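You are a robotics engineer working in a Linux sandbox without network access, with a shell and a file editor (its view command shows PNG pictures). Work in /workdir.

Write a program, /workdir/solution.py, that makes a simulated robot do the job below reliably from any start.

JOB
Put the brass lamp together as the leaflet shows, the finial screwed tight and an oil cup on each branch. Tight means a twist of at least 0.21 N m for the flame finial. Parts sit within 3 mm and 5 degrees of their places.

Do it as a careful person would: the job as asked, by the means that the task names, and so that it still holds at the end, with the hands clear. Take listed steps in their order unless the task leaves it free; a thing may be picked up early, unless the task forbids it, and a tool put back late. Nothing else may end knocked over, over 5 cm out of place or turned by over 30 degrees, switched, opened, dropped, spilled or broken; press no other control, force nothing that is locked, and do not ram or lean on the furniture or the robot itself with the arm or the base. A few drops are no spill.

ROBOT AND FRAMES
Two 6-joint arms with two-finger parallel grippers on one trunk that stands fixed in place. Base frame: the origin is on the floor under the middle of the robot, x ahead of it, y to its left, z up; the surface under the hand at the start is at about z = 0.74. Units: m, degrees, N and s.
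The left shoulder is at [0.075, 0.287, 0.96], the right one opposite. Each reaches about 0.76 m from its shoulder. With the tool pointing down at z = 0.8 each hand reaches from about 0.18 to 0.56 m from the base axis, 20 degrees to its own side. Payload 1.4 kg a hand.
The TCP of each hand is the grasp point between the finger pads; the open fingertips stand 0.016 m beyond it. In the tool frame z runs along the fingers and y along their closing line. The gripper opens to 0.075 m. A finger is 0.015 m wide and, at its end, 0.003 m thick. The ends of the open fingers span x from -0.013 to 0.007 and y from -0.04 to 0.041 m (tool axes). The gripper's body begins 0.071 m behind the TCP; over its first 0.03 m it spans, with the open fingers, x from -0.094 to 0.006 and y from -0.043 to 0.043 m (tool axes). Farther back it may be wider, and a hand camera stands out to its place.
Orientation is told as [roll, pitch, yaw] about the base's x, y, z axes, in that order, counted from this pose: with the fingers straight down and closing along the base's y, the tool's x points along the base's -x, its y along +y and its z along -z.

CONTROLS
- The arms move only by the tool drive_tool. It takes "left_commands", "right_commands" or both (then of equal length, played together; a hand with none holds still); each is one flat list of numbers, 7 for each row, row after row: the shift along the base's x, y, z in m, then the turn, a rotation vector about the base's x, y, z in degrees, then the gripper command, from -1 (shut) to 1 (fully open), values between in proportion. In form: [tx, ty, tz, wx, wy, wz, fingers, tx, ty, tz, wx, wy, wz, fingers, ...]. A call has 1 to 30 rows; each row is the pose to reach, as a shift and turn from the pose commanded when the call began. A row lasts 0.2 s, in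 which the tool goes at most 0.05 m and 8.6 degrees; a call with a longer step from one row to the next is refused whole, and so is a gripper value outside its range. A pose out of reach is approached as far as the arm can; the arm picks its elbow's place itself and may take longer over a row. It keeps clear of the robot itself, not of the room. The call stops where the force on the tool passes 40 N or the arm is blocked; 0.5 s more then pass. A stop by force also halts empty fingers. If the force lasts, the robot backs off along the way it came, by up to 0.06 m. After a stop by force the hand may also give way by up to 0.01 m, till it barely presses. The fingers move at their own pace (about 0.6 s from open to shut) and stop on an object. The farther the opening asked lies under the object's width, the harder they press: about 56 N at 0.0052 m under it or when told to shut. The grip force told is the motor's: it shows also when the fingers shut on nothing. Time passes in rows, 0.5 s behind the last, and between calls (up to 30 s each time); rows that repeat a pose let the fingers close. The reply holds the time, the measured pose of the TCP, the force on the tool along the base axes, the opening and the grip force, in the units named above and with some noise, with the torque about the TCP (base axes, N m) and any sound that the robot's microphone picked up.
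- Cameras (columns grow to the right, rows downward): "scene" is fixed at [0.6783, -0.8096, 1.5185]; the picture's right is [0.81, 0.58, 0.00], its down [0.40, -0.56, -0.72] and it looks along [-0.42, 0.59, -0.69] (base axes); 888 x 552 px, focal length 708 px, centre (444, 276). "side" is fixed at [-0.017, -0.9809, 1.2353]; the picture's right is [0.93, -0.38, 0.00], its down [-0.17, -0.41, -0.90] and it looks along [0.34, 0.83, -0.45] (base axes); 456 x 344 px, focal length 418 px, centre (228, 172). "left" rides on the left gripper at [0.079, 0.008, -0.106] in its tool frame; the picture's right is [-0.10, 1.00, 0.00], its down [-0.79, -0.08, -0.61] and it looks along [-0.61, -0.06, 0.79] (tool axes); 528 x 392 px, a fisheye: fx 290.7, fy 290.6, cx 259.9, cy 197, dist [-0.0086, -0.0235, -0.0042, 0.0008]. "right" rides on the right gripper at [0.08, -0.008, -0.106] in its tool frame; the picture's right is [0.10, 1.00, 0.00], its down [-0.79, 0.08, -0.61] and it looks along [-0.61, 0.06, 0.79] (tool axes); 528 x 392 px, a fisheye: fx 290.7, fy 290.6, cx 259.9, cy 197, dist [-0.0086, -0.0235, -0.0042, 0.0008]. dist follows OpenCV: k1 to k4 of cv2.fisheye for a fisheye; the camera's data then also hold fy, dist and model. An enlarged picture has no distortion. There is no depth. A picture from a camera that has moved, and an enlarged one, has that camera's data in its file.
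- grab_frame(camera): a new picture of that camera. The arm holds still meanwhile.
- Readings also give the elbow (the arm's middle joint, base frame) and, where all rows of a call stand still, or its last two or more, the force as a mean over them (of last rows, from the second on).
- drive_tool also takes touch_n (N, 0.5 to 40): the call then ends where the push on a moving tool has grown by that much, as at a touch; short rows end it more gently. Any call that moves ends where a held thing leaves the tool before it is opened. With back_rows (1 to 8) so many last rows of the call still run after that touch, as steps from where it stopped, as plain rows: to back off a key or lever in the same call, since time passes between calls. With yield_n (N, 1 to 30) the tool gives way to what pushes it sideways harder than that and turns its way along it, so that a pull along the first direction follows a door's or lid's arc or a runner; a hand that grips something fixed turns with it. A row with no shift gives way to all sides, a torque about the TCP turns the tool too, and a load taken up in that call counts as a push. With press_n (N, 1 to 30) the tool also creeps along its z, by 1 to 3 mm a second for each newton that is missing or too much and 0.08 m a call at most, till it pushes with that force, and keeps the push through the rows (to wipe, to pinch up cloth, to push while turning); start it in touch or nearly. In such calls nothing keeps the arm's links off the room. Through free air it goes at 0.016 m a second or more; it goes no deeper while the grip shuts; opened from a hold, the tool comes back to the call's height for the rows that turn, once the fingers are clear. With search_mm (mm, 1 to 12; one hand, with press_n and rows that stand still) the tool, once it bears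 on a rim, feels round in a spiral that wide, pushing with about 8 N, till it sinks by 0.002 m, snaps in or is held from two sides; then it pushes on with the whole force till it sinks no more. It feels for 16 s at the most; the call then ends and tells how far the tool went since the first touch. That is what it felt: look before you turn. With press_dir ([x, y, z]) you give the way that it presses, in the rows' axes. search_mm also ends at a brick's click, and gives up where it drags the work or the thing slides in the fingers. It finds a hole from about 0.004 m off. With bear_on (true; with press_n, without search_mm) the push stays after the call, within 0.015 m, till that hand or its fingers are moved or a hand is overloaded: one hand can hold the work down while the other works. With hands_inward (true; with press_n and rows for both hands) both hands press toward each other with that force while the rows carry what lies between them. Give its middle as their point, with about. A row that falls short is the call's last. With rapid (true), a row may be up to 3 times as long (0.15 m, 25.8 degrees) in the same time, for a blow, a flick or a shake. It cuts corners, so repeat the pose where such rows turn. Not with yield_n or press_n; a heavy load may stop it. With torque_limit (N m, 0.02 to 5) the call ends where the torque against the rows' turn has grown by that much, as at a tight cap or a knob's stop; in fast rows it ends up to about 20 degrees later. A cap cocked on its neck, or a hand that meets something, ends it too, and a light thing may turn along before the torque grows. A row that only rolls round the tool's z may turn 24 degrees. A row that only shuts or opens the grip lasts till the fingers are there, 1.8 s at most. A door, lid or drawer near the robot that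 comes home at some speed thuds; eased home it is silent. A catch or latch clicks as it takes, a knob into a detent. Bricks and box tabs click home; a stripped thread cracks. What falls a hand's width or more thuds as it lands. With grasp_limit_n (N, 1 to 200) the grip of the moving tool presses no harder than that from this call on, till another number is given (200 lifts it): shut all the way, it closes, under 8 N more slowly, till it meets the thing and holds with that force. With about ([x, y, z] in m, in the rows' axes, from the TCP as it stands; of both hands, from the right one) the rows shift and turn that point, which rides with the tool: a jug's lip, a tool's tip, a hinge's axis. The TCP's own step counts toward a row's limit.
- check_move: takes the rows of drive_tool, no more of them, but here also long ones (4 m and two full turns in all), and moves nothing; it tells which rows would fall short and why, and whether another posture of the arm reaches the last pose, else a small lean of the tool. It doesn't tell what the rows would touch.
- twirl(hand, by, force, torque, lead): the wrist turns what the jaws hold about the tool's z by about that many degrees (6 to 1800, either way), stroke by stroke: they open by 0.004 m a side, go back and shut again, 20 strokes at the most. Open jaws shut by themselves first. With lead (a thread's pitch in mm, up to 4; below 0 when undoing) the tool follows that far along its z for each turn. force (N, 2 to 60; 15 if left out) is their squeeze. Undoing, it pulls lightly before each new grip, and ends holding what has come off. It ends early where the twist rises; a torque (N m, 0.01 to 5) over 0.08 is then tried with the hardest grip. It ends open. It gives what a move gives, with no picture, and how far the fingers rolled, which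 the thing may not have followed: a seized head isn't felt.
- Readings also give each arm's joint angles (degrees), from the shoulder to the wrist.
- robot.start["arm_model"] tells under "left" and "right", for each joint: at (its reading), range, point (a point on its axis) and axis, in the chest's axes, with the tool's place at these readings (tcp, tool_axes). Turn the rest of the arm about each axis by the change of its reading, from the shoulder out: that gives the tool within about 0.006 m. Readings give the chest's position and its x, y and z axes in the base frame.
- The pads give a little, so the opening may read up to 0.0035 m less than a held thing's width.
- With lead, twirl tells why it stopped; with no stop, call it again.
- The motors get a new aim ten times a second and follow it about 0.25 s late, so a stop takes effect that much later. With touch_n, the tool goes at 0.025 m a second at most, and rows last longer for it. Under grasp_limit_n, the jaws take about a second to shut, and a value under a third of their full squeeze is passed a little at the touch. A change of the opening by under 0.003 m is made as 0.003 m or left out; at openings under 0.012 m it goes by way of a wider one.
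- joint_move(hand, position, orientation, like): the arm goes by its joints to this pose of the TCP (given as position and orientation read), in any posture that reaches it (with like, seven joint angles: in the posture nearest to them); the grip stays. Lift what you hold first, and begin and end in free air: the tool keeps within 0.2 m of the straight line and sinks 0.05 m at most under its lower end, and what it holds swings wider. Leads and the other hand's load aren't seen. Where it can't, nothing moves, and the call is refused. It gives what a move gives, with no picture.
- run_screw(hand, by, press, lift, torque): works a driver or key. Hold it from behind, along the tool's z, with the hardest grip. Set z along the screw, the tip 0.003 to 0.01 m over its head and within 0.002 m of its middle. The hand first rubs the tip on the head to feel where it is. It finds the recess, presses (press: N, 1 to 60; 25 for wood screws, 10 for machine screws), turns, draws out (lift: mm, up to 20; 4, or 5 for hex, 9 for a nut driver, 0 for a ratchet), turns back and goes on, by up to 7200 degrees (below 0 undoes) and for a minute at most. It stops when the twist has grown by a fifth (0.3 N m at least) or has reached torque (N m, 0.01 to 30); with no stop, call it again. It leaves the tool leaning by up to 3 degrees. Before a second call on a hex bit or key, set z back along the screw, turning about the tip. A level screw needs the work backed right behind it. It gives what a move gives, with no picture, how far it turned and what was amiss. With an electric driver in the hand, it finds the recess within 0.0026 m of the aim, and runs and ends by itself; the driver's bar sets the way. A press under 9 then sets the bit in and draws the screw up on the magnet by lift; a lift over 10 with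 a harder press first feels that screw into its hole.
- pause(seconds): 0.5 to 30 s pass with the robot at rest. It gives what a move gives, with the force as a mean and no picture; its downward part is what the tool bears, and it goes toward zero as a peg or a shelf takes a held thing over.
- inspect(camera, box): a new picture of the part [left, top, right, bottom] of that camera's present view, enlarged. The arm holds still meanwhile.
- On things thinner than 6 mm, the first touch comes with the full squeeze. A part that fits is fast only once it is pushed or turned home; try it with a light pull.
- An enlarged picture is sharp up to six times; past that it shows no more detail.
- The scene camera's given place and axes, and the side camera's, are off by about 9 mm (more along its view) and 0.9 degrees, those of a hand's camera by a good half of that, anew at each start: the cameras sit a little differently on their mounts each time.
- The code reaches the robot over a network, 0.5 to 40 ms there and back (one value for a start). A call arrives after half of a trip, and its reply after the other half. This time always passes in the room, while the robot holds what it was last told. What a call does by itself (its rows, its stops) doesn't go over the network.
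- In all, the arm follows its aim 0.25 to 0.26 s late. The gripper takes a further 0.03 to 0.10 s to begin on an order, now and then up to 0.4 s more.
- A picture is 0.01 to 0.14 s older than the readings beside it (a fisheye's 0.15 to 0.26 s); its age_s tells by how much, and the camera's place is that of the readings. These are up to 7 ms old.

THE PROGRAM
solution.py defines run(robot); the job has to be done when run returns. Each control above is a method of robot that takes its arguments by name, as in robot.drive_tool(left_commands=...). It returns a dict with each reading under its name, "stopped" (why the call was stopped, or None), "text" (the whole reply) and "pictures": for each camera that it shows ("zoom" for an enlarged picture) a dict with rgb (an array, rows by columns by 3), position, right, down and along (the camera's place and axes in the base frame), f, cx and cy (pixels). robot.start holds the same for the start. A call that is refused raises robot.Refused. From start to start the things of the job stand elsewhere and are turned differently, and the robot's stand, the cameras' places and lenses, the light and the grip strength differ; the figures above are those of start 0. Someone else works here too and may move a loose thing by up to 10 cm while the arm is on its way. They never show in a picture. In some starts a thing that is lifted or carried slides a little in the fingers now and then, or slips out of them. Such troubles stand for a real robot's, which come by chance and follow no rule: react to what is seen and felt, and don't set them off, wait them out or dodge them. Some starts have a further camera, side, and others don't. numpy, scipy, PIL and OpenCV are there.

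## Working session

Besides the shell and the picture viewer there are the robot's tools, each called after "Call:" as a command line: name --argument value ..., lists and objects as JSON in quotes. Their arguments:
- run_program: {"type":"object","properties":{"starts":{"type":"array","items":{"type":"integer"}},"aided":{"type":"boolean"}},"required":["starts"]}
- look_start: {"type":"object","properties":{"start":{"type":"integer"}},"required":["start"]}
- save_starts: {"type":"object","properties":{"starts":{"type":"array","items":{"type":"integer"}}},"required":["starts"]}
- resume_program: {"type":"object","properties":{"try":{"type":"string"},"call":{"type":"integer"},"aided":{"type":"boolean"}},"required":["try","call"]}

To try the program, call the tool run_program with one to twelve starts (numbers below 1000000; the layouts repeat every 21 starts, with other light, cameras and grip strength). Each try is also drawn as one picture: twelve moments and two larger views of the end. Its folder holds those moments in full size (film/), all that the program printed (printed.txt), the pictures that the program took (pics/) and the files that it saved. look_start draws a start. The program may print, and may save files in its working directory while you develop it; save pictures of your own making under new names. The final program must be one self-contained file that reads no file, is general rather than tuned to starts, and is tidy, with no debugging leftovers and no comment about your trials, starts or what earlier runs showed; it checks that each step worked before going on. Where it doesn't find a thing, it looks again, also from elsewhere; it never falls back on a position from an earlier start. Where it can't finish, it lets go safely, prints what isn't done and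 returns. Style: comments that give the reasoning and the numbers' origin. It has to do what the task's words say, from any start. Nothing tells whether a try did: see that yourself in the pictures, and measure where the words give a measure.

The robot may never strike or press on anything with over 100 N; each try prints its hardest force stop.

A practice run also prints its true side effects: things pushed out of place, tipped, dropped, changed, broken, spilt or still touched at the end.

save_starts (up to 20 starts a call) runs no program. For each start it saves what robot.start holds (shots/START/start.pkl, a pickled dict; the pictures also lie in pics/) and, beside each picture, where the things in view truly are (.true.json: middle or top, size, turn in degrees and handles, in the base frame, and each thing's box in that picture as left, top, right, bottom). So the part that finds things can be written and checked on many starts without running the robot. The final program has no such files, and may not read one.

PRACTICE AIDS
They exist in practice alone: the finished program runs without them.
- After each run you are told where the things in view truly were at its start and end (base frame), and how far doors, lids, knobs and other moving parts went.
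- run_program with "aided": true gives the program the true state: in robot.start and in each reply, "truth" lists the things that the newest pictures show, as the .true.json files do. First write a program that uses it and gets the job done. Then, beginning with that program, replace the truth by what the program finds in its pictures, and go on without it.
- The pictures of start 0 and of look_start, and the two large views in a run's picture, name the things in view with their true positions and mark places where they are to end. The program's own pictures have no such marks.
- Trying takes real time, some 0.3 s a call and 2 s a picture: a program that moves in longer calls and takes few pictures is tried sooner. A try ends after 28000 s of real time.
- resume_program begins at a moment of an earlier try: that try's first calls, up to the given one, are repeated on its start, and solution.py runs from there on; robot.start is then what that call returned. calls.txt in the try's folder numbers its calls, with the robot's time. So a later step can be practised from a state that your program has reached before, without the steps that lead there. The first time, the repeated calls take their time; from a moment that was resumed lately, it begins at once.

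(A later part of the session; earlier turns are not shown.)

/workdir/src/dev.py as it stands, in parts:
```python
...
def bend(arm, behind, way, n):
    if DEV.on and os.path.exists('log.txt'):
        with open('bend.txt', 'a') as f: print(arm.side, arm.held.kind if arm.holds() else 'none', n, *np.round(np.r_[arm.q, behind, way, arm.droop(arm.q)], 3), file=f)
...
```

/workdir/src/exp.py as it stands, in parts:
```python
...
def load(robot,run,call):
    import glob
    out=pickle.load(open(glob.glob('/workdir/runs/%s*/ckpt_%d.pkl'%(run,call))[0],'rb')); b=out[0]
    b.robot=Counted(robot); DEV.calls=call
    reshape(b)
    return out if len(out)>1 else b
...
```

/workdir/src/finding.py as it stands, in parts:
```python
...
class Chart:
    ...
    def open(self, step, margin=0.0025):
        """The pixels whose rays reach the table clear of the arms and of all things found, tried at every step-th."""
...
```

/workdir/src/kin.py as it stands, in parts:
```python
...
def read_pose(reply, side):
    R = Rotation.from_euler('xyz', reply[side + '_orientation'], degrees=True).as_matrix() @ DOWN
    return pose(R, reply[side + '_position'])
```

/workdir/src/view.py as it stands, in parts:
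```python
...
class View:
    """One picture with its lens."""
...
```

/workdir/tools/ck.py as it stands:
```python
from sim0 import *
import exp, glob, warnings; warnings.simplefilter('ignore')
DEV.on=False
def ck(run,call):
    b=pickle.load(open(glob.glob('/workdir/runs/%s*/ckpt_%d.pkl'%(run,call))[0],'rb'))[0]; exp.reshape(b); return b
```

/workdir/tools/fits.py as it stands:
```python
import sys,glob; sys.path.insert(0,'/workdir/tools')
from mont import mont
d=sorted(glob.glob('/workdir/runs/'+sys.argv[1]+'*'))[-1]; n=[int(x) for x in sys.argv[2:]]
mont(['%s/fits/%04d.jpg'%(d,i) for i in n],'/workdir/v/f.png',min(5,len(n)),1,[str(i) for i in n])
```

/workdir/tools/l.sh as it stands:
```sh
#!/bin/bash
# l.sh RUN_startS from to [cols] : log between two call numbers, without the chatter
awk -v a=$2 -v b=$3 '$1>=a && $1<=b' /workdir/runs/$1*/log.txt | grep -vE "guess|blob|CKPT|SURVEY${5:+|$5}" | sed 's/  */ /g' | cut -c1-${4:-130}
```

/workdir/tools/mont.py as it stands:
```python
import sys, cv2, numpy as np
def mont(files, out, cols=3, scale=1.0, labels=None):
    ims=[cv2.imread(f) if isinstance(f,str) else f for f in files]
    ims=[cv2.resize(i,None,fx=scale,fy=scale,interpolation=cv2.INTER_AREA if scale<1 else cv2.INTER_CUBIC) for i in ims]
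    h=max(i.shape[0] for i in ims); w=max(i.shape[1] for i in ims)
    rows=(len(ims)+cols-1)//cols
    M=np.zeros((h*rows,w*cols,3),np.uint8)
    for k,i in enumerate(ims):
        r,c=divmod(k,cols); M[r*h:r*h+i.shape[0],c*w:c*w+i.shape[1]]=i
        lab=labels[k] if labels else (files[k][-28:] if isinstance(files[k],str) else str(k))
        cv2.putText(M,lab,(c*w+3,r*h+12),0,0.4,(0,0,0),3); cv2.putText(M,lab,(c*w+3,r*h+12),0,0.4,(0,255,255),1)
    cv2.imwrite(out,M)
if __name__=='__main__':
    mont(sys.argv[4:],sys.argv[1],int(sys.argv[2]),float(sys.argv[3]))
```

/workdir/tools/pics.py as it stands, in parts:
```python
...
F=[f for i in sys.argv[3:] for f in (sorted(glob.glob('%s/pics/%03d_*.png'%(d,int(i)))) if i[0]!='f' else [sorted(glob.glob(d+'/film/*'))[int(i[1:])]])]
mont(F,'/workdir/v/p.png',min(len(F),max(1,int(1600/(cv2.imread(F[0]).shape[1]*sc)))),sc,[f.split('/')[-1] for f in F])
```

```bash
cd /workdir; tools/l.sh 028_start80 895 956 170 "settle"; tools/l.sh 028_start76 1005 1135 260 "settle" | grep -v "bead q" | head -50
```

```text
 897 before close [ 0.7 0.6 0.7 -0.8 -2.7 0.2]
 898 closed 24.1 26.0
 901 fit#339 left finial q 0.75 sur 0 share 0.73 [-0.4 0.3 -0.6] 
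 901 in hand 24.1 [-0.6 0.1 0.9 0.1 0.4 0.6]
 903 face right 12 5 0.22
 906 fit#340 left bead q 1.00 sur 1 share 0.47 [ 1.3 -0.2 0. ] 
 906 fit#341 left tip q 0.88 sur 1 share 0.22 [0.1 0.1 0. ] 
 906 fit#342 left finial q 0.83 sur 0 share 0.73 [ 0.1 -0.1 0.1] 
 907 fit#343 right bead q 0.83 sur 2 share 0.60 [ 0.4 -1.7 -1.3] 
 907 fit#344 right tip q 0.88 sur 0 share 0.31 [ 0.1 0. -0.1] 
 907 fit#345 right finial q 0.87 sur 8 share 0.72 [ 2. -2.3 0.5] 
 907 off [ 1.1 -1. 25.2 -0.4 0.5 -0.3] sd [3. 3. 2.6 3.9 4.6 9.4]
 914 fit#346 left bead q 1.00 sur 0 share 0.33 [ 0.2 0. -0.4] 
 914 fit#347 left finial q 0.97 sur 0 share 0.62 [ 0. 0.1 -0. ] 
 915 fit#348 right bead q 0.82 sur 2 share 0.60 [-0.2 0.1 -0.1] 
 915 fit#349 right tip q 0.93 sur 0 share 0.21 [ 0. 0. -0.] 
 915 fit#350 right finial q 0.99 sur 2 share 0.70 [ 0.7 -0.2 -0.2] 
 915 off [-0.6 -0.4 13.9 -0.2 0.1 -0.7] sd [3.1 2.5 2.4 3.4 3.9 7.4]
 917 sink 6.85 0.0 [ 0. 0.9 8. -0.3 -0.1 0.2] [-0.4 1.2 0.7]
 918 fit#351 left bead q 0.92 sur 1 share 0.27 [ 0.4 0. -0.3] 
 918 fit#352 left finial q 0.86 sur 1 share 0.48 [ 0.1 -0.3 -0.2] 
 919 fit#353 right bead q 0.81 sur 1 share 0.60 [ 0. 0.1 -0. ] 
 919 fit#354 right finial q 0.81 sur 3 share 0.71 [ 0.2 -0.5 0.2] 
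 919 off [-0.2 0.1 8.4 0.4 -0.1 -1.9] sd [3.8 2.6 2.4 3.6 4.6 9. ]
 925 fit#355 scene bead q 0.77 sur 0 share 0.49 [ 0. 0. -0.] 
 925 fit#356 scene finial q 0.94 sur 5 share 1.00 [-0.1 0.3 1.8] 
 926 fit#357 left bead q 0.94 sur 1 share 0.43 [ 0.8 0.1 -0.5] 
 926 fit#358 left finial q 0.89 sur 7 share 0.85 [-0.5 -0.1 -0.4] 
 927 fit#359 right bead q 0.85 sur 3 share 0.60 [-0. 0.2 -0. ] 
 927 fit#360 right finial q 0.86 sur 2 share 1.00 [ 0.2 -0.2 -0.2] 
 927 seated finial [1 1 1] [-0.2 0.5 8.3] 1.03
 928 spanner left 50 [ 29. -2.2 -33.5 -64.7 -96. ]
 934 fit#361 left bead q 0.50 sur 1 share 0.46 [-0.9 0.2 -0.5] REJECTED
 934 fit#362 left bead+ q 0.49 sur 1 share 0.49 [-0.2 0.5 -1.2] REJECTED
 934 fit#363 left bead+ q 0.93 sur 37 share 0.58 [ 9.8 -3.7 18.4] REJECTED
 934 fit#364 left finial q 0.57 sur 0 share 0.79 [ 0.2 -0.1 -0.2] REJECTED
 934 fit#365 left finial+ q 0.64 sur 6 share 0.84 [ 1.4 0.3 -3.3] REJECTED
 934 fit#366 left finial+ q 0.62 sur 6 share 0.75 [2.7 0.5 7.8] REJECTED
 937 fit#367 left bead q 0.51 sur 5 share 0.64 [ 2.2 0.4 -1.3] REJECTED
 937 fit#368 left bead+ q 0.72 sur 15 share 0.86 [ 6.7 -1.8 1.4] REJECTED
 937 fit#369 left bead+ q 0.76 sur 4 share 0.88 [7. 0.5 3.5] REJECTED
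 937 fit#370 left finial q 0.62 sur 10 share 0.73 [ 2.6 -0.5 2.4] REJECTED
 937 fit#371 left finial+ q 0.93 sur 19 share 0.80 [ 7. -1.3 3. ] 
 937 fit#372 left finial+ q 0.90 sur 4 share 0.79 [ 7.2 -1.1 3.1] 
 937 TROUBLE a pose is out of the left arm's reach
 948 fit#373 scene foot q 0.89 sur 0 share 0.60 [ 0. -0. 0.] 
 949 spanner left 50 [ 24. -6. -36. -66. -96.]
 950 TROUBLE a pose is out of the left arm's reach
 954 fit#374 scene foot q 0.91 sur 0 share 0.60 [ 0. -0. 0.] 
 955 spanner left 50 [ 24. -6. -36. -66. -96.]
 956 TROUBLE a pose is out of the left arm's reach
1005 spanner left 50 [ 25.5 -5.7 -37. -68.2 -99.5]
1011 fit#379 left finial q 0.98 sur 2 share 1.00 [-0.3 -0.7 -0.3] 
1014 fit#381 left finial q 0.94 sur 1 share 0.92 [-0.1 -0.4 -0.2] 
1017 fit#383 left finial q 0.92 sur 1 share 0.76 [-0.1 -0.3 -0.2] 
1020 fit#385 left finial q 0.88 sur 0 share 0.78 [-0.1 0.1 0. ] 
1023 fit#387 left finial q 0.95 sur 1 share 0.80 [-0.3 0.2 0.2] 
1026 fit#389 left finial q 0.95 sur 1 share 0.88 [-0.4 -0. 0.2] 
1029 fit#391 left bead+ q 0.54 sur 5 share 0.69 [ 2.2 -0.3 2.7] REJECTED
1029 fit#392 left bead+ q 0.86 sur 15 share 0.43 [ 6.9 -3.8 11.2] 
1029 fit#393 left finial q 0.88 sur 11 share 0.72 [-1.8 -2.5 1.9] 
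1038 fit#395 left bead+ q 0.53 sur 2 share 0.74 [ 1.8 -0.1 1.8] REJECTED
1038 fit#396 left bead+ q 0.50 sur 1 share 0.68 [3.9 0.4 1.5] REJECTED
1038 fit#397 left finial q 0.57 sur 6 share 1.00 [-0.7 -3.2 -1.5] REJECTED
1038 fit#398 left finial+ q 0.60 sur 10 share 1.00 [ 1.1 -5.9 -1.2] REJECTED
1038 fit#399 left finial+ q 0.62 sur 3 share 1.00 [ 1. -6.3 -2.8] REJECTED
1039 fit#401 left bead+ q 0.58 sur 9 share 0.84 [-2.1 -4.5 -3.1] REJECTED
1039 fit#402 left bead+ q 0.99 sur 15 share 0.44 [ 5.5 -4.6 11.3] 
1039 fit#403 left finial q 0.79 sur 2 share 0.82 [ 1.4 -2.7 -0.3] 
1039 stroke 125.0 0.75 7.45 7.89
1048 fit#405 left bead+ q 0.60 sur 4 share 0.64 [-1.8 3.5 -1. ] REJECTED
1048 fit#406 left bead+ q 0.87 sur 14 share 0.40 [ 6.2 -2.3 11.3] 
1048 fit#407 left finial q 0.90 sur 5 share 0.74 [-0.8 -2. 1.6] 
1048 stroke 125.0 1 7.66 -120.07
1057 fit#409 left bead+ q 0.65 sur 1 share 0.57 [-0.9 -0.5 -1.3] REJECTED
1057 fit#410 left bead+ q 0.77 sur 8 share 0.47 [ 4.4 -3. 8.4] 
1057 fit#411 left finial q 0.50 sur 0 share 0.86 [ 0. -0.3 0. ] REJECTED
1057 fit#412 left finial+ q 0.52 sur 2 share 0.83 [ 0.4 -0.4 1.4] REJECTED
1057 fit#413 left finial+ q 0.90 sur 14 share 0.71 [ 2.1 -3.8 11.1] 
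1057 stroke 125.0 1 7.67 117.48
1066 fit#415 left bead+ q 0.83 sur 23 share 0.48 [ 4.4 -2. 6.3] REJECTED
1066 fit#416 left bead+ q 0.93 sur 8 share 0.48 [ 0.7 -3.1 8.8] 
1066 fit#417 left finial q 0.94 sur 1 share 0.72 [-0. 0. -0.7] 
1066 stroke 125.0 1 6.71 -8.47
1075 fit#419 left bead+ q 0.63 sur 3 share 0.53 [-1.3 1.6 -1.9] REJECTED
1075 fit#420 left bead+ q 0.88 sur 9 share 0.42 [ 1.1 -2.5 9.1] 
1075 fit#421 left finial q 0.93 sur 2 share 0.70 [ 0. -1.3 0. ] 
1075 stroke 125.0 1 6.16 -119.95
1084 fit#423 left bead+ q 0.61 sur 2 share 0.70 [ 1.9 -1.8 0.3] REJECTED
1084 fit#424 left bead+ q 0.78 sur 23 share 0.33 [ 7.4 -2.2 14.5] REJECTED
1084 fit#425 left finial q 0.61 sur 6 share 1.00 [ 0.5 -0.7 -1.3] 
1084 fit#426 left finial+ q 0.65 sur 6 share 0.89 [ 1.1 -3.2 -0.8] REJECTED
1084 fit#427 left finial+ q 0.86 sur 31 share 0.74 [ 2.1 -1. 16.3] REJECTED
1084 stroke 125.0 1 4.82 116.74
1093 fit#429 left bead+ q 0.59 sur 2 share 0.61 [-0.8 -0.8 -2.2] REJECTED
1093 fit#430 left bead+ q 0.96 sur 13 share 0.39 [ 0.5 -1.9 11.2] 
1093 fit#431 left finial q 0.95 sur 3 share 0.73 [ 0.2 -0.8 1.1] 
1093 stroke 125.0 1 4.95 -16.87
1102 fit#433 left bead+ q 0.60 sur 4 share 0.68 [-0.7 -3.9 -1.2] REJECTED
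1102 fit#434 left bead+ q 0.83 sur 16 share 0.33 [ 9.2 -1.7 11.3] REJECTED
1102 fit#435 left finial q 0.64 sur 15 share 0.95 [-0.6 -5.1 -1.2] REJECTED
```

```bash
cd /workdir; python3 tools/fits.py 028_start76 389 390 391 392 393 394 397 402 403 406 407 413; cp v/f.png v/f1.png; python3 tools/fits.py 028_start80 361 363 364 367 369 371; python3 tools/mont.py v/m.png 1 1 v/f1.png v/f.png; grep SHORT runs/028_start76/log.txt | cut -c1-600; sed -n '1026,1040p' runs/028_start76/calls.txt | cut -c1-200
```

```text
1128 SHORT left hand would fall short: row 1, 2, 3, 4, 5, 6, 7, 8, 9, 10, 11, 12, 13, 14, 15, 16, 17, 18, 19, 20, 21, 22, 23 (row 1: joint 3, 4 at its end (1 is at the shoulder); short by 0.004 m and 6.0 degrees; another posture of the arm reaches the last pose) 23 [ 28.5  57.6  26.2  74.4  43.5 -58.8] (array([ 49.8,  63.1,  14.7,  84.5, 136.8,  71.5]), np.float64(0.016994457879504488))
1026 1001.0 s inspect
1027 1001.1 s check_move
1028 1003.8 s drive_tool
1029 1003.9 s inspect
1030 1006.2 s drive_tool
1031 1006.2 s check_move
1032 1011.4 s drive_tool
1033 1011.4 s check_move
1034 1012.5 s drive_tool
1035 1013.9 s drive_tool
1036 1013.9 s check_move
1037 1019.1 s drive_tool
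1038 1019.1 s inspect
1039 1019.7 s inspect
1040 1022.6 s drive_tool
```

View /workdir/v/m.png

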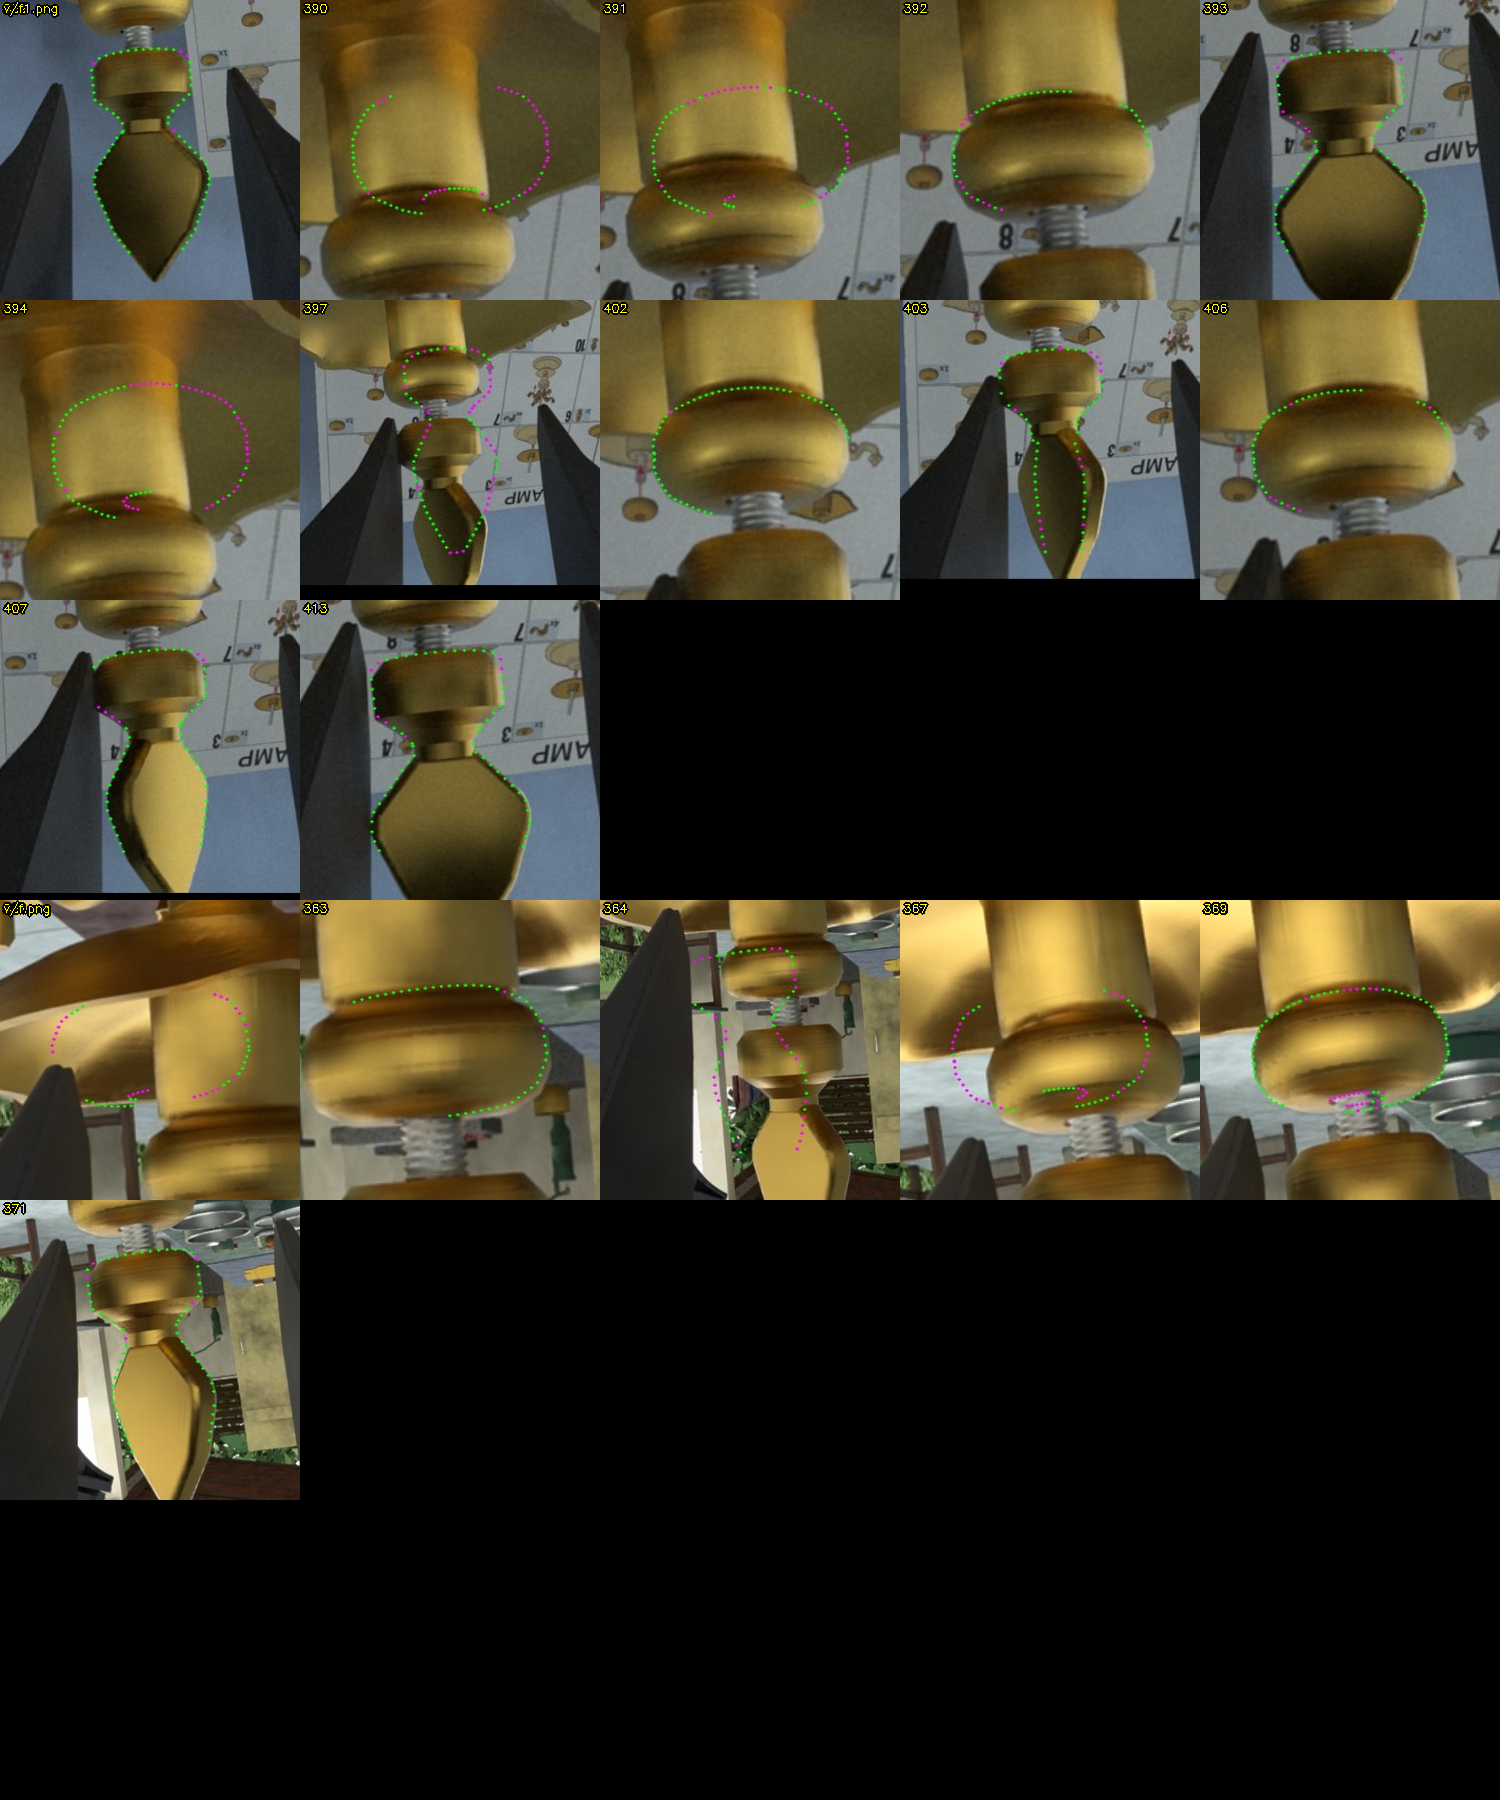

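```bash
cd /workdir; awk '$1=="left" && $4>20 && $4<55 && $6<45' runs/028_start76/bend.txt | cut -d' ' -f1-15 | tail -14; echo; awk '$1=="left"' runs/028_start80/bend.txt | cut -d' ' -f1-15 | tail -6; ls runs/028_start76/pics | tail -3; ls runs/028_start76/pics | wc -l; python3 - <<'E'
import pickle
s=pickle.load(open('/workdir/shots/13/start.pkl','rb'))
for j in s['arm_model']['left']['joints'] if isinstance(s['arm_model']['left'],dict) and 'joints' in s['arm_model']['left'] else [s['arm_model']['left']]: print(j)
E
```

```text
left none 25 22.725 51.592 32.881 76.851 40.409 -67.152 0.254 -0.811 1.131 -0.873 0.093 0.115
left none 3 26.304 52.147 35.554 70.895 41.733 -61.894 -0.405 0.18 -0.873 0.797 -0.419 -0.703
left none 3 28.18 52.681 37.106 67.431 42.664 -58.585 -0.177 0.392 0.008 0.304 -0.07 -0.228
left none 9 49.422 57.975 24.538 77.453 136.298 71.09 -0.239 -2.649 3.968 -2.337 -0.255 -0.148
left none 21 49.5 58.168 22.269 79.138 136.272 71.182 -0.252 -5.499 9.439 -6.559 -0.282 -0.112
left none 21 49.511 57.687 24.091 78.668 136.223 70.925 -0.244 -6.033 11.261 -6.981 -0.341 -0.299
left none 21 49.753 61.329 18.762 81.433 136.461 71.601 0.0 -2.394 5.932 -4.219 -0.153 0.238
left none 21 49.356 61.231 18.155 82.022 136.004 70.659 -0.199 -2.497 5.325 -3.625 -0.468 -0.301
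left none 21 49.59 61.5 18.229 81.921 136.442 71.325 -0.087 -2.301 5.399 -3.655 -0.256 0.01
left none 21 49.446 59.838 20.063 79.836 136.28 71.134 -0.17 -4.009 7.233 -5.697 -0.294 -0.006
left none 21 49.575 60.926 19.257 81.231 136.498 71.197 -0.098 -3.046 6.427 -4.182 -0.082 0.073
left none 21 49.522 60.492 19.335 80.418 136.196 70.915 -0.108 -3.481 6.505 -4.998 -0.218 -0.145
left none 21 49.392 58.129 23.381 77.986 136.101 70.878 -0.239 -5.853 10.551 -7.423 -0.388 -0.347
left none 21 49.507 59.915 20.062 80.52 136.035 71.052 -0.23 -4.067 7.232 -4.89 -0.606 -0.368

left finial 1 17.175 33.792 110.317 -57.577 33.325 4.669 -0.017 -0.268 -0.822 0.624 -0.106 -0.094
left finial 1 17.175 33.742 110.985 -57.665 33.792 4.717 -0.083 -0.011 -0.333 -0.006 0.143 0.038
left finial 1 17.175 33.835 110.6 -57.414 33.355 4.761 -0.109 0.018 -0.146 0.119 -0.01 0.186
left none 12 17.229 59.9 23.159 79.621 43.601 -72.421 -0.206 -1.923 5.17 -7.532 -0.286 0.587
left none 3 20.865 61.764 18.718 78.854 44.528 -67.539 -0.212 -0.591 1.374 -5.804 -0.207 0.084
left none 23 -33.443 -9.484 104.241 58.918 92.736 1.89 0.309 0.305 -0.275 0.205 -0.551 -0.306
989_scene.png
997_zoom.json
997_zoom.png
704
{'at': [30.73, 15.42, 0.0, 90.67, 73.76, 90.21, 30.75], 'range': [[-148.0, 173.0], [-88.0, 118.0], [0.0, 0.0], [2.0, 175.0], [-88.0, 88.0], [2.0, 178.0], [-118.0, 118.0]], 'point': [[0.06, 0.3, -0.0409], [0.0772, 0.2898, 0.0], [0.0772, 0.2898, 0.0], [0.1375, 0.2539, 0.2545], [0.3542, 0.1251, 0.2442], [0.3883, 0.1049, 0.1704], [0.3545, 0.1251, 0.1349]], 'axis': [[0.0, 0.0, -1.0], [0.5109, 0.8596, 0.0], [0.0, 0.0, 0.0], [0.5109, 0.8596, 0.0], [0.5109, 0.8596, 0.0], [0.8596, -0.5109, 0.0027], [-0.0041, -0.0017, 1.0]], 'slides': [False, False, False, False, False, False, False], 'tcp': [0.311, 0.1253, 0.0038],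 'tool_axes': [[-1.0, -0.0004, -0.0041], [-0.0004, 1.0, 0.0017], [0.0041, 0.0017, -1.0]]}
```

```bash
cd /workdir/tools; cat > t10.py <<'E'
from ck import *
import json
np.set_printoptions(precision=1,suppress=True)
b=ck('028_start76',1004) if glob.glob('/workdir/runs/028_start76/ckpt_1004.pkl') else None
print(sorted(int(f.split('_')[-1][:-4]) for f in glob.glob('/workdir/runs/028_start76/ckpt_*'))[-12:])
s=pickle.load(open('/workdir/shots/13/start.pkl','rb'))
L=inv(read_pose(s,'left'))@View(s['pictures']['left']).read
for n in (1023,1026,1029,1038,1039,1048,1057):
    j=json.load(open('/workdir/runs/028_start76/pics/%d_zoom.json'%n))
    if n==1023: print(j)
E
python3 t10.py; ls /workdir/runs/028_start76/pics | grep ^10[2-5]; ls /workdir/runs/028_start76 | grep -v ckpt
```

```text
[775, 827, 873, 906, 942, 1004, 1139, 1308, 1354, 1400, 1453, 1513]
1025_zoom.json
1025_zoom.png
1026_zoom.json
1026_zoom.png
1029_zoom.json
1029_zoom.png
1030_zoom.json
1030_zoom.png
1039_zoom.json
1039_zoom.png
1040_zoom.json
1040_zoom.png
1041_zoom.json
1041_zoom.png
1042_zoom.json
1042_zoom.png
1048_zoom.json
1048_zoom.png
1049_zoom.json
1049_zoom.png
1050_zoom.json
1050_zoom.png
1051_scene.json
1051_scene.png
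1057_zoom.json
1057_zoom.png
bend.txt
calls.txt
film
film.png
fits
log.txt
pics
printed.txt
solution.pyTraceback (most recent call last):
  File "/workdir/tools/t10.py", line 9, in <module>
    j=json.load(open('/workdir/runs/028_start76/pics/%d_zoom.json'%n))
                ~~~~^^^^^^^^^^^^^^^^^^^^^^^^^^^^^^^^^^^^^^^^^^^^^^^^^
FileNotFoundError: [Errno 2] No such file or directory: '/workdir/runs/028_start76/pics/1023_zoom.json'
```

```bash
cd /workdir/tools; cat > pc.py <<'E'
import glob,json,os
def picmap(run):
    d=glob.glob('/workdir/runs/%s*'%run)[0]
    calls=[int(l.split()[0]) for l in open(d+'/calls.txt') if l.split()[-1] in('inspect','grab_frame')]
    pics=sorted((f for f in glob.glob(d+'/pics/*.png') if int(os.path.basename(f).split('_')[0])>0),key=lambda f:int(os.path.basename(f).split('_')[0]))
    assert len(calls)==len(pics),(len(calls),len(pics))
    return dict(zip(calls,pics))
E
cat > t10.py <<'E'
from ck import *
from pc import *
np.set_printoptions(precision=1,suppress=True)
b=ck('028_start76',1004); M=picmap('028_start76')
for n in (1017,1020,1023,1026,1029,1038,1039,1048,1057):
    j=json.load(open(M[n][:-3]+'json'))
    print(n,os.path.basename(M[n]),{k:j[k] for k in j if k in('position','age_s','along','right')})
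E
python3 t10.py
```

```text
1017 1063_zoom.png {'position': [0.5123, 0.0904, 0.9783], 'right': [0.9799, -0.1919, 0.0543], 'along': [-0.1911, -0.9814, -0.0179], 'age_s': 0.186}
1020 1066_zoom.png {'position': [0.4366, 0.0822, 0.9798], 'right': [0.9404, 0.3378, 0.0391], 'along': [0.3382, -0.9411, -0.0043], 'age_s': 0.191}
1023 1069_zoom.png {'position': [0.3773, 0.0398, 0.9831], 'right': [0.6346, 0.7726, 0.0159], 'along': [0.7727, -0.6347, -0.0017], 'age_s': 0.205}
1026 1072_zoom.png {'position': [0.3485, -0.0288, 0.9866], 'right': [0.1432, 0.9896, -0.0105], 'along': [0.9896, -0.1434, -0.0095], 'age_s': 0.187}
1029 1075_zoom.png {'position': [0.3593, -0.1053, 0.9889], 'right': [-0.4021, 0.9151, -0.0301], 'along': [0.9151, 0.4005, -0.0471], 'age_s': 0.191}
1038 1084_zoom.png {'position': [0.3576, -0.1049, 0.9959], 'right': [-0.403, 0.9145, -0.0349], 'along': [0.9147, 0.4013, -0.0465], 'age_s': 0.206}
1039 1085_zoom.png {'position': [0.3548, -0.1018, 0.9947], 'right': [-0.4028, 0.9152, -0.0119], 'along': [0.9141, 0.4017, -0.0551], 'age_s': 0.188}
1048 1095_zoom.png {'position': [0.3556, -0.1027, 0.9928], 'right': [-0.3993, 0.9167, -0.018], 'along': [0.916, 0.398, -0.0509], 'age_s': 0.18}
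1057 1104_zoom.png {'position': [0.3565, -0.1063, 0.9839], 'right': [-0.4035, 0.915, -0.0059], 'along': [0.9138, 0.4026, -0.0534], 'age_s': 0.189}
```

```bash
cd /workdir/tools; cat > t10.py <<'E'
from sim0 import *
import glob
R=np.array([np.array(l.split()[2:],float) for f in glob.glob('/workdir/runs/028*/bend.txt') for l in open(f)])
q,be,way=R[:,1:7],R[:,7:13],R[:,13:19]; res=be+Arm.FRICTION*way; aim=q-be
np.set_printoptions(precision=1)
for a,b in zip([0,16,20,24,28,32,36,42,50,70],[16,20,24,28,32,36,42,50,70,180]):
    m=(aim[:,2]>a)&(aim[:,2]<=b)
    if m.any(): print(a,b,m.sum(),'rms',np.sqrt((res[m]**2).mean(0)),'pitch',np.sqrt((res[m,1:4].sum(1)**2).mean()).round(2),np.abs(res[m,1:4].sum(1)).max().round(1))
for j,n in ((3,'q4'),(4,'q5'),(5,'q6')):
    room=np.minimum(aim[:,j]-Q_LOW[j],Q_HIGH[j]-aim[:,j])
    for a,b in zip([-9,2,4,7,12,20,30],[2,4,7,12,20,30,45]):
        m=(room>a)&(room<=b)&(aim[:,2]>32)
        if m.any(): print(n,a,b,m.sum(),np.sqrt((res[m]**2).mean(0)))
big=np.abs(res).max(1)>2.5
print(np.c_[R[big&(aim[:,2]>32)][:,:1],aim[big&(aim[:,2]>32)],res[big&(aim[:,2]>32)]][:30])
E
python3 t10.py
```

```text
0 16 23 rms [0.1 4.9 9.3 5.5 0.3 0.2] pitch 1.26 2.5
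16 20 6 rms [0.  0.9 2.2 3.8 0.1 0.2] pitch 2.6 4.8
20 24 11 rms [0.1 1.6 2.8 1.7 0.2 0.1] pitch 0.98 1.9
24 28 10 rms [0.1 1.1 2.  1.2 0.3 0.2] pitch 0.61 1.0
28 32 12 rms [0.2 1.2 1.8 1.3 0.3 0.2] pitch 0.86 2.1
32 36 7 rms [0.1 0.7 1.  0.9 0.1 0.2] pitch 0.63 1.3
36 42 37 rms [0.1 0.5 0.9 0.7 0.2 0.2] pitch 0.58 1.3
42 50 106 rms [0.1 0.4 0.7 0.5 0.3 0.3] pitch 0.42 1.6
50 70 451 rms [0.1 0.6 0.9 1.3 0.5 0.8] pitch 1.08 5.4
70 180 2644 rms [0.2 0.4 0.5 0.9 0.5 0.5] pitch 1.1 5.4
q4 -9 2 1 [0.2 0.4 0.5 0.4 0.2 0.2]
q4 2 4 2 [0.2 0.1 0.5 0.3 0.  0.2]
q4 4 7 2 [0.2 0.8 1.2 0.9 0.2 0.4]
q4 7 12 31 [0.1 0.6 0.9 0.6 0.3 0.3]
q4 12 20 130 [0.2 0.5 0.7 0.6 0.4 0.6]
q4 20 30 564 [0.2 0.5 0.6 0.7 0.4 0.7]
q4 30 45 471 [0.2 0.5 0.8 0.9 0.4 0.6]
q5 20 30 25 [0.2 0.3 0.2 0.5 0.3 0.3]
q5 30 45 506 [0.2 0.4 0.6 0.8 0.6 0.7]
q6 7 12 26 [0.3 0.7 1.6 2.  0.8 1. ]
q6 12 20 30 [0.1 0.3 0.4 0.5 0.3 0.4]
q6 20 30 78 [0.2 0.4 0.4 0.5 0.4 0.6]
q6 30 45 284 [0.2 0.6 0.9 1.1 0.5 1.1]
[[   2.    61.5   30.3  119.2  -34.3  136.9  -27.9    0.6    0.4   -1.    -2.1   -3.5    1.4]
 [   1.    61.5   29.6  119.5  -34.3  136.9  -28.7    0.6    0.2   -1.    -1.4   -3.4    1.4]
 [   9.    36.7   19.1   91.9   29.6   88.9   -0.9    0.1   -0.5   -0.5   -3.5   -0.2    0.6]
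 [  19.    45.5   39.5   46.8   76.3  126.7   62.1    0.3    1.1   -2.6    1.6    1.2    0.6]
 [   3.    45.4   35.7   59.3   65.2  125.6   62.1    0.2    1.6   -2.6    1.5    1.3    0.5]
 [   9.    42.5   23.6   84.7   36.6  111.7   27.6    0.    -0.1   -0.2   -3.4    0.1    0.9]
 [   9.    37.2   19.4   91.7   29.4   90.1   -0.9    0.1   -0.7    0.3   -3.4   -1.6    1. ]
 [   1.   -12.1    6.   112.4   34.7   49.1  -45.9    0.1   -1.6   -1.    -2.6   -2.2    0.2]
 [  42.   -36.2   -9.2  104.1   61.3   89.3    0.9   -0.9   -1.3    1.5   -1.7   -2.1   -2.6]
 [  21.    46.4   46.6   78.3   54.9   94.9   75.     0.3   -1.4    2.8   -3.8    0.8   -1.8]
 [   3.    44.6   50.5   80.4   48.4   91.3   73.9    0.3   -1.4    2.3   -3.4    0.9   -1.3]
 [   1.    44.5   50.5   80.5   48.8   90.9   74.1    0.3   -1.3    2.1   -2.8    0.9   -1.4]
 [   1.    44.2   51.8   81.    46.5   90.1   73.7    0.4   -1.3    1.9   -3.1    1.2   -1.2]
 [   1.    44.1   51.7   81.1   46.9   89.9   73.7    0.4   -1.3    2.4   -3.1    1.1   -1.1]
 [   1.    44.1   51.7   81.1   46.9   90.    73.7    0.5   -1.3    2.4   -3.1    1.1   -1.2]
 [   7.    44.4   45.6   77.8   55.5   89.9   73.     0.3   -1.3    2.5   -3.     1.2   -1.1]
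 [  21.    56.9   38.1   97.1   25.4   94.2  -32.    -0.3   -0.5    1.1   -1.2   -2.3   -2.5]
 [  15.    61.9   47.5   78.9   47.6   96.  -107.4   -0.4    1.5   -3.2    3.6   -1.1   -2. ]
 [   3.    61.7   49.6   83.8   38.1   96.2 -107.3   -0.5    0.9   -2.5    3.5   -1.1   -1.8]
 [   1.    61.8   49.3   83.7   38.1   96.  -107.3   -0.4    0.9   -2.8    3.8   -1.1   -1.8]
 [   1.    61.8   49.2   83.7   38.1   96.  -107.3   -0.4    1.    -3.     3.9   -1.1   -1.7]
 [   2.    61.8   50.7   85.2   35.2   96.5 -107.4   -0.5    1.    -2.9    3.8   -1.    -1.9]
 [   1.    61.9   50.2   85.1   35.2   96.3 -107.4   -0.5    1.    -2.5    3.5   -1.1   -1.9]
 [   1.    61.9   50.2   85.1   35.2   96.3 -107.4   -0.5    1.    -2.5    3.5   -1.    -1.9]
 [   3.    48.4   52.1   73.     0.7   67.6  -12.3   -0.6   -0.2    1.2   -2.6   -2.4   -1.6]
 [  28.    63.4   49.6   77.2   -0.6  114.1   18.4   -0.4   -0.1    2.4   -3.6   -0.8   -2.5]
 [  16.    58.6   62.    53.3   60.   136.7   86.2   -0.2   -2.5    4.8   -5.3    1.1   -3.9]
 [   4.    55.7   64.6   59.6   49.1  133.2   82.5    0.    -1.9    4.2   -4.7    1.3   -3.6]
 [   1.    55.8   64.7   59.3   49.4  132.7   82.9    0.    -2.1    4.3   -4.8    1.3   -3.3]
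 [   1.    55.8   64.7   59.3   49.4  132.7   82.9    0.    -2.     4.1   -4.5    1.4   -3.1]]
```

```bash
cd /workdir; tools/l.sh 028_start77 1191 1231 150 "settle"; tools/l.sh 028_start77 1317 1379 150 "settle|twist"; grep AUDIT runs/028_start77/log.txt | head -3
```

```text
1191 TROUBLE the right arm was stopped: stopped in row 3 (right hand): the held thing left the tool; the commanded pose is now the measured one
1201 spanner right 40 [ 97.3 67.3 37.3 7.3 -22.7]
1205 fit#354 right bead q 0.37 sur 1 share 0.45 [-0.7 0. -0.8] REJECTED
1205 fit#355 right bead+ q 0.43 sur 3 share 0.50 [-1.9 -0.7 -1.9] REJECTED
1205 fit#356 right bead+ q 0.69 sur 13 share 0.86 [-0.6 14.5 -5.2] REJECTED
1205 fit#357 right finial q 0.23 sur 1 share 0.98 [-0.2 1.3 -0.4] REJECTED
1205 fit#358 right finial+ q 0.29 sur 4 share 1.00 [1.7 1.7 2.3] REJECTED
1205 fit#359 right finial+ q 0.77 sur 14 share 0.82 [ 2. 15.4 -3.1] REJECTED
1208 fit#360 right bead q 0.33 sur 0 share 0.44 [-0.2 -0.2 -0.2] REJECTED
1208 fit#361 right bead+ q 0.40 sur 0 share 0.44 [-0.1 0.8 -0.4] REJECTED
1208 fit#362 right bead+ q 0.75 sur 11 share 0.78 [ 0. 13.2 -4.8] REJECTED
1208 fit#363 right finial q 0.26 sur 1 share 0.95 [0.2 1. 0.2] REJECTED
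1208 fit#364 right finial+ q 0.29 sur 10 share 0.91 [-0.4 5.3 -2. ] REJECTED
1208 fit#365 right finial+ q 0.76 sur 11 share 0.80 [ 5. 11.5 -4.4] REJECTED
1211 fit#366 right bead q 0.40 sur 0 share 0.46 [-0.2 0. -0.3] REJECTED
1211 fit#367 right bead+ q 0.49 sur 1 share 0.49 [-1.3 -0.1 -1.4] REJECTED
1211 fit#368 right bead+ q 0.75 sur 12 share 0.83 [-1. 14.3 -4. ] REJECTED
1211 fit#369 right finial q 0.31 sur 2 share 0.84 [0.2 1.2 0.7] REJECTED
1211 fit#370 right finial+ q 0.30 sur 1 share 0.81 [0.4 1.6 0.1] REJECTED
1211 fit#371 right finial+ q 0.75 sur 11 share 0.74 [ 0.6 13.5 -3. ] REJECTED
1214 fit#372 right bead q 0.39 sur 1 share 0.46 [-0.4 1. -0.3] REJECTED
1214 fit#373 right bead+ q 0.45 sur 8 share 0.59 [-2.5 4.3 -1.7] REJECTED
1214 fit#374 right bead+ q 0.62 sur 3 share 0.51 [ 1. -7.7 -0.5] REJECTED
1214 fit#375 right finial q 0.37 sur 2 share 0.85 [-0.9 1.8 -0.4] REJECTED
1214 fit#376 right finial+ q 0.41 sur 12 share 0.86 [-2.1 6.3 -0.3] REJECTED
1214 fit#377 right finial+ q 0.61 sur 15 share 0.67 [-2.7 17.1 -0.5] REJECTED
1217 fit#378 right bead q 0.51 sur 4 share 0.50 [ 1.6 -1.5 1. ] REJECTED
1217 fit#379 right bead+ q 0.45 sur 1 share 0.49 [0.3 0.5 0.9] REJECTED
1217 fit#380 right bead+ q 0.59 sur 10 share 0.67 [-9.5 9.5 2.7] REJECTED
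1217 fit#381 right finial q 0.35 sur 0 share 0.94 [-0.1 -0.1 -0.5] REJECTED
1217 fit#382 right finial+ q 0.41 sur 13 share 0.90 [-4.6 5.2 -0.5] REJECTED
1217 fit#383 right finial+ q 0.54 sur 6 share 0.80 [-7.3 8.6 -1. ] REJECTED
1220 fit#384 right bead q 0.35 sur 4 share 0.50 [-1.7 1.7 1. ] REJECTED
1220 fit#385 right bead+ q 0.47 sur 8 share 0.47 [-0.5 2.8 3.5] REJECTED
1220 fit#386 right bead+ q 0.90 sur 5 share 0.47 [-6.8 6.4 2.9] 
1220 fit#387 right finial q 0.75 sur 6 share 0.63 [-3.9 3.8 -0.9] 
1223 fit#388 right bead q 0.76 sur 13 share 0.46 [-0.9 3.1 2.8] 
1223 fit#389 right bead+ q 0.81 sur 7 share 0.46 [-1. 3.2 3. ] 
1223 fit#390 right bead+ q 0.84 sur 2 share 0.46 [-1.1 3.9 2.8] 
1223 fit#391 right finial q 0.57 sur 3 share 0.81 [ 0.9 0. -0.7] REJECTED
1223 fit#392 right finial+ q 0.60 sur 3 share 0.81 [ 1.2 -0.9 -1.6] REJECTED
1223 fit#393 right finial+ q 0.57 sur 1 share 0.81 [ 1.6 -1.4 -1.6] REJECTED
1228 TROUBLE the right arm was stopped: stopped in row 3 (right hand): the held thing left the tool; the commanded pose is now the measured one
1317 TROUBLE the right arm was stopped: stopped in row 3 (right hand): the held thing left the tool; the commanded pose is now the measured one
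1327 spanner right 40 [ 97.3 67.3 37.3 7.3 -22.7]
1331 fit#436 right bead q 0.45 sur 7 share 0.42 [-2.4 2.6 1.5] REJECTED
1331 fit#437 right bead+ q 0.96 sur 15 share 0.40 [-6.2 4. 2.2] 
1331 fit#438 right finial q 0.58 sur 19 share 0.68 [-3.2 3. -0.9] REJECTED
1331 fit#439 right finial+ q 0.58 sur 8 share 0.69 [-3.8 2.9 -1.1] REJECTED
1331 fit#440 right finial+ q 0.92 sur 6 share 0.59 [-1.3 9.3 -2.1] 
1334 fit#441 right bead q 0.97 sur 5 share 0.41 [0.4 4.5 0.8] 
1334 fit#442 right finial q 0.89 sur 5 share 0.67 [-0.8 3.8 -0.7] 
1337 fit#443 right bead q 0.81 sur 20 share 0.55 [ 1.3 7.2 -0. ] 
1337 fit#444 right bead+ q 0.85 sur 11 share 0.55 [ 1.9 7. -0.4] 
1337 fit#445 right finial q 0.87 sur 7 share 0.80 [1.2 2.3 0.3] 
1340 fit#446 right bead q 0.66 sur 5 share 0.48 [-2. 2.3 -1. ] 
1340 fit#447 right bead+ q 0.73 sur 7 share 0.54 [-1.9 5.1 -0.2] 
1340 fit#448 right bead+ q 0.79 sur 1 share 0.53 [-0.5 5.4 -0. ] 
1340 fit#449 right finial q 0.37 sur 0 share 0.84 [-0.2 -0. 0. ] REJECTED
1340 fit#450 right finial+ q 0.67 sur 4 share 0.76 [-0.2 2.8 0.6] REJECTED
1340 fit#451 right finial+ q 0.59 sur 15 share 0.79 [ -5.9 -0.9 -11.1] REJECTED
1343 fit#452 right bead q 0.86 sur 4 share 0.39 [-1.2 2. 1. ] 
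1343 fit#453 right finial q 0.60 sur 4 share 0.61 [ 0.2 1.4 -0.9] 
1343 fit#454 right finial+ q 0.65 sur 2 share 0.62 [ 0.1 1.2 -1.3] REJECTED
1343 fit#455 right finial+ q 0.66 sur 2 share 0.63 [ 3.1 3.2 -2.9] REJECTED
1346 fit#456 right bead q 0.99 sur 1 share 0.19 [-0.7 0.7 0.5] 
1346 fit#457 right finial q 0.84 sur 9 share 0.43 [-1.2 0.7 0.3] 
1349 fit#458 right bead q 0.73 sur 3 share 0.42 [1.4 0.9 1.1] 
1349 fit#459 right bead+ q 0.89 sur 3 share 0.40 [0.6 2.5 1.3] 
1349 fit#460 right finial q 0.74 sur 2 share 0.74 [-0.2 0.5 -0.7] 
1349 fit#461 right finial+ q 0.76 sur 1 share 0.74 [-0.2 0.6 -0.9] 
1349 fit#462 right finial+ q 0.87 sur 3 share 0.65 [-0.6 3.5 -1.5] 
1351 astray right [-22.1 -12.8 1.3 -74.4 58.1 30.7] [-7.7 -3.1 3.7] [ 44.7 23.7 82.2 45.7 115.6 32.8]
1352 astray right [-22.1 -12.8 1.3 -74.4 58.1 30.7] [-7.8 -3.9 1. ] [ 44.7 23.7 82.2 45.7 115.6 32.8]
1353 TROUBLE the right arm is held up
1365 spanner right 40 [ 97.3 67.3 37.3 7.3 -22.7]
1370 fit#463 right bead q 0.71 sur 1 share 0.41 [-1.1 0.8 1. ] 
1370 fit#464 right bead+ q 0.72 sur 1 share 0.43 [-2. 1.3 0.6] 
1370 fit#465 right bead+ q 0.86 sur 1 share 0.40 [-2.2 3.9 0.1] 
1370 fit#466 right finial q 0.66 sur 1 share 0.72 [-0.3 0.2 0.1] 
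1370 fit#467 right finial+ q 0.66 sur 1 share 0.71 [-0.2 0.1 0.5] REJECTED
1370 fit#468 right finial+ q 0.86 sur 4 share 0.69 [-0.6 3. 0. ] 
1373 fit#469 right bead q 0.80 sur 0 share 0.41 [ 0. 0.7 -0.1] 
1373 fit#470 right finial q 0.88 sur 2 share 0.76 [-0.3 2.3 -0.4] 
1377 astray right [-31.8 -9.9 5.7 -75.9 89.7 61.7] [-9.8 -3.3 1.8] [ 47.9 34.8 62.8 69.9 125.4 61.1]
1378 astray right [-31.8 -9.9 5.6 -75.9 89.7 61.7] [-9.5 -2. 3.6] [ 47.9 34.8 62.8 69.9 125.4 61.1]
1379 TROUBLE the right arm is held up
1556 AUDIT foot WRONG dish d [ -4.9 -21.9 -28.9] yaw -0 up [-0. -0.  1.] true [0. 0. 1.]
1556 AUDIT dish ok d [ -4.7 -21.9   0. ] yaw -0 up [-0. -0.  1.] true [0. 0. 1.]
1556 AUDIT stout ok d [ -5.3 -21.6   0. ] yaw -0 up [-0. -0.  1.] true [0. 0. 1.]
```

```bash
cd /workdir/tools; cat > pp.py <<'E'
"""pp.py RUN scale cols call call ... : montage of the pictures taken at (or last before) these calls -> v/p.png"""
import sys,cv2,numpy as np
from pc import *
M=picmap(sys.argv[1]); h=int(sys.argv[2]); cols=int(sys.argv[3]); ims=[]
for c in sys.argv[4:]:
    if c[0]=='f': f=sorted(glob.glob('/workdir/runs/%s*/film/*'%sys.argv[1]))[int(c[1:])]; n=os.path.basename(f)
    else: n=max(k for k in M if k<=int(c)); f=M[n]
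    im=cv2.imread(f); s=min(h/im.shape[0],1.4*h/im.shape[1]); im=cv2.resize(im,None,fx=s,fy=s,interpolation=cv2.INTER_AREA); o=np.zeros((h,int(1.4*h)+1,3),np.uint8); o[:im.shape[0],:im.shape[1]]=im[:h]
    cv2.putText(o,str(n),(3,14),0,.5,(0,255,255),1); ims.append(o)
ims+=[ims[0]*0]*(-len(ims)%cols)
cv2.imwrite('/workdir/v/p.png',np.vstack([np.hstack(ims[i:i+cols]) for i in range(0,len(ims),cols)]))
E
python3 pp.py 028_start77 260 4 1110 1152 1213 1225 1281 1302 1335 1338 1344 1347 1372 1375
```

```text
(no output)
```

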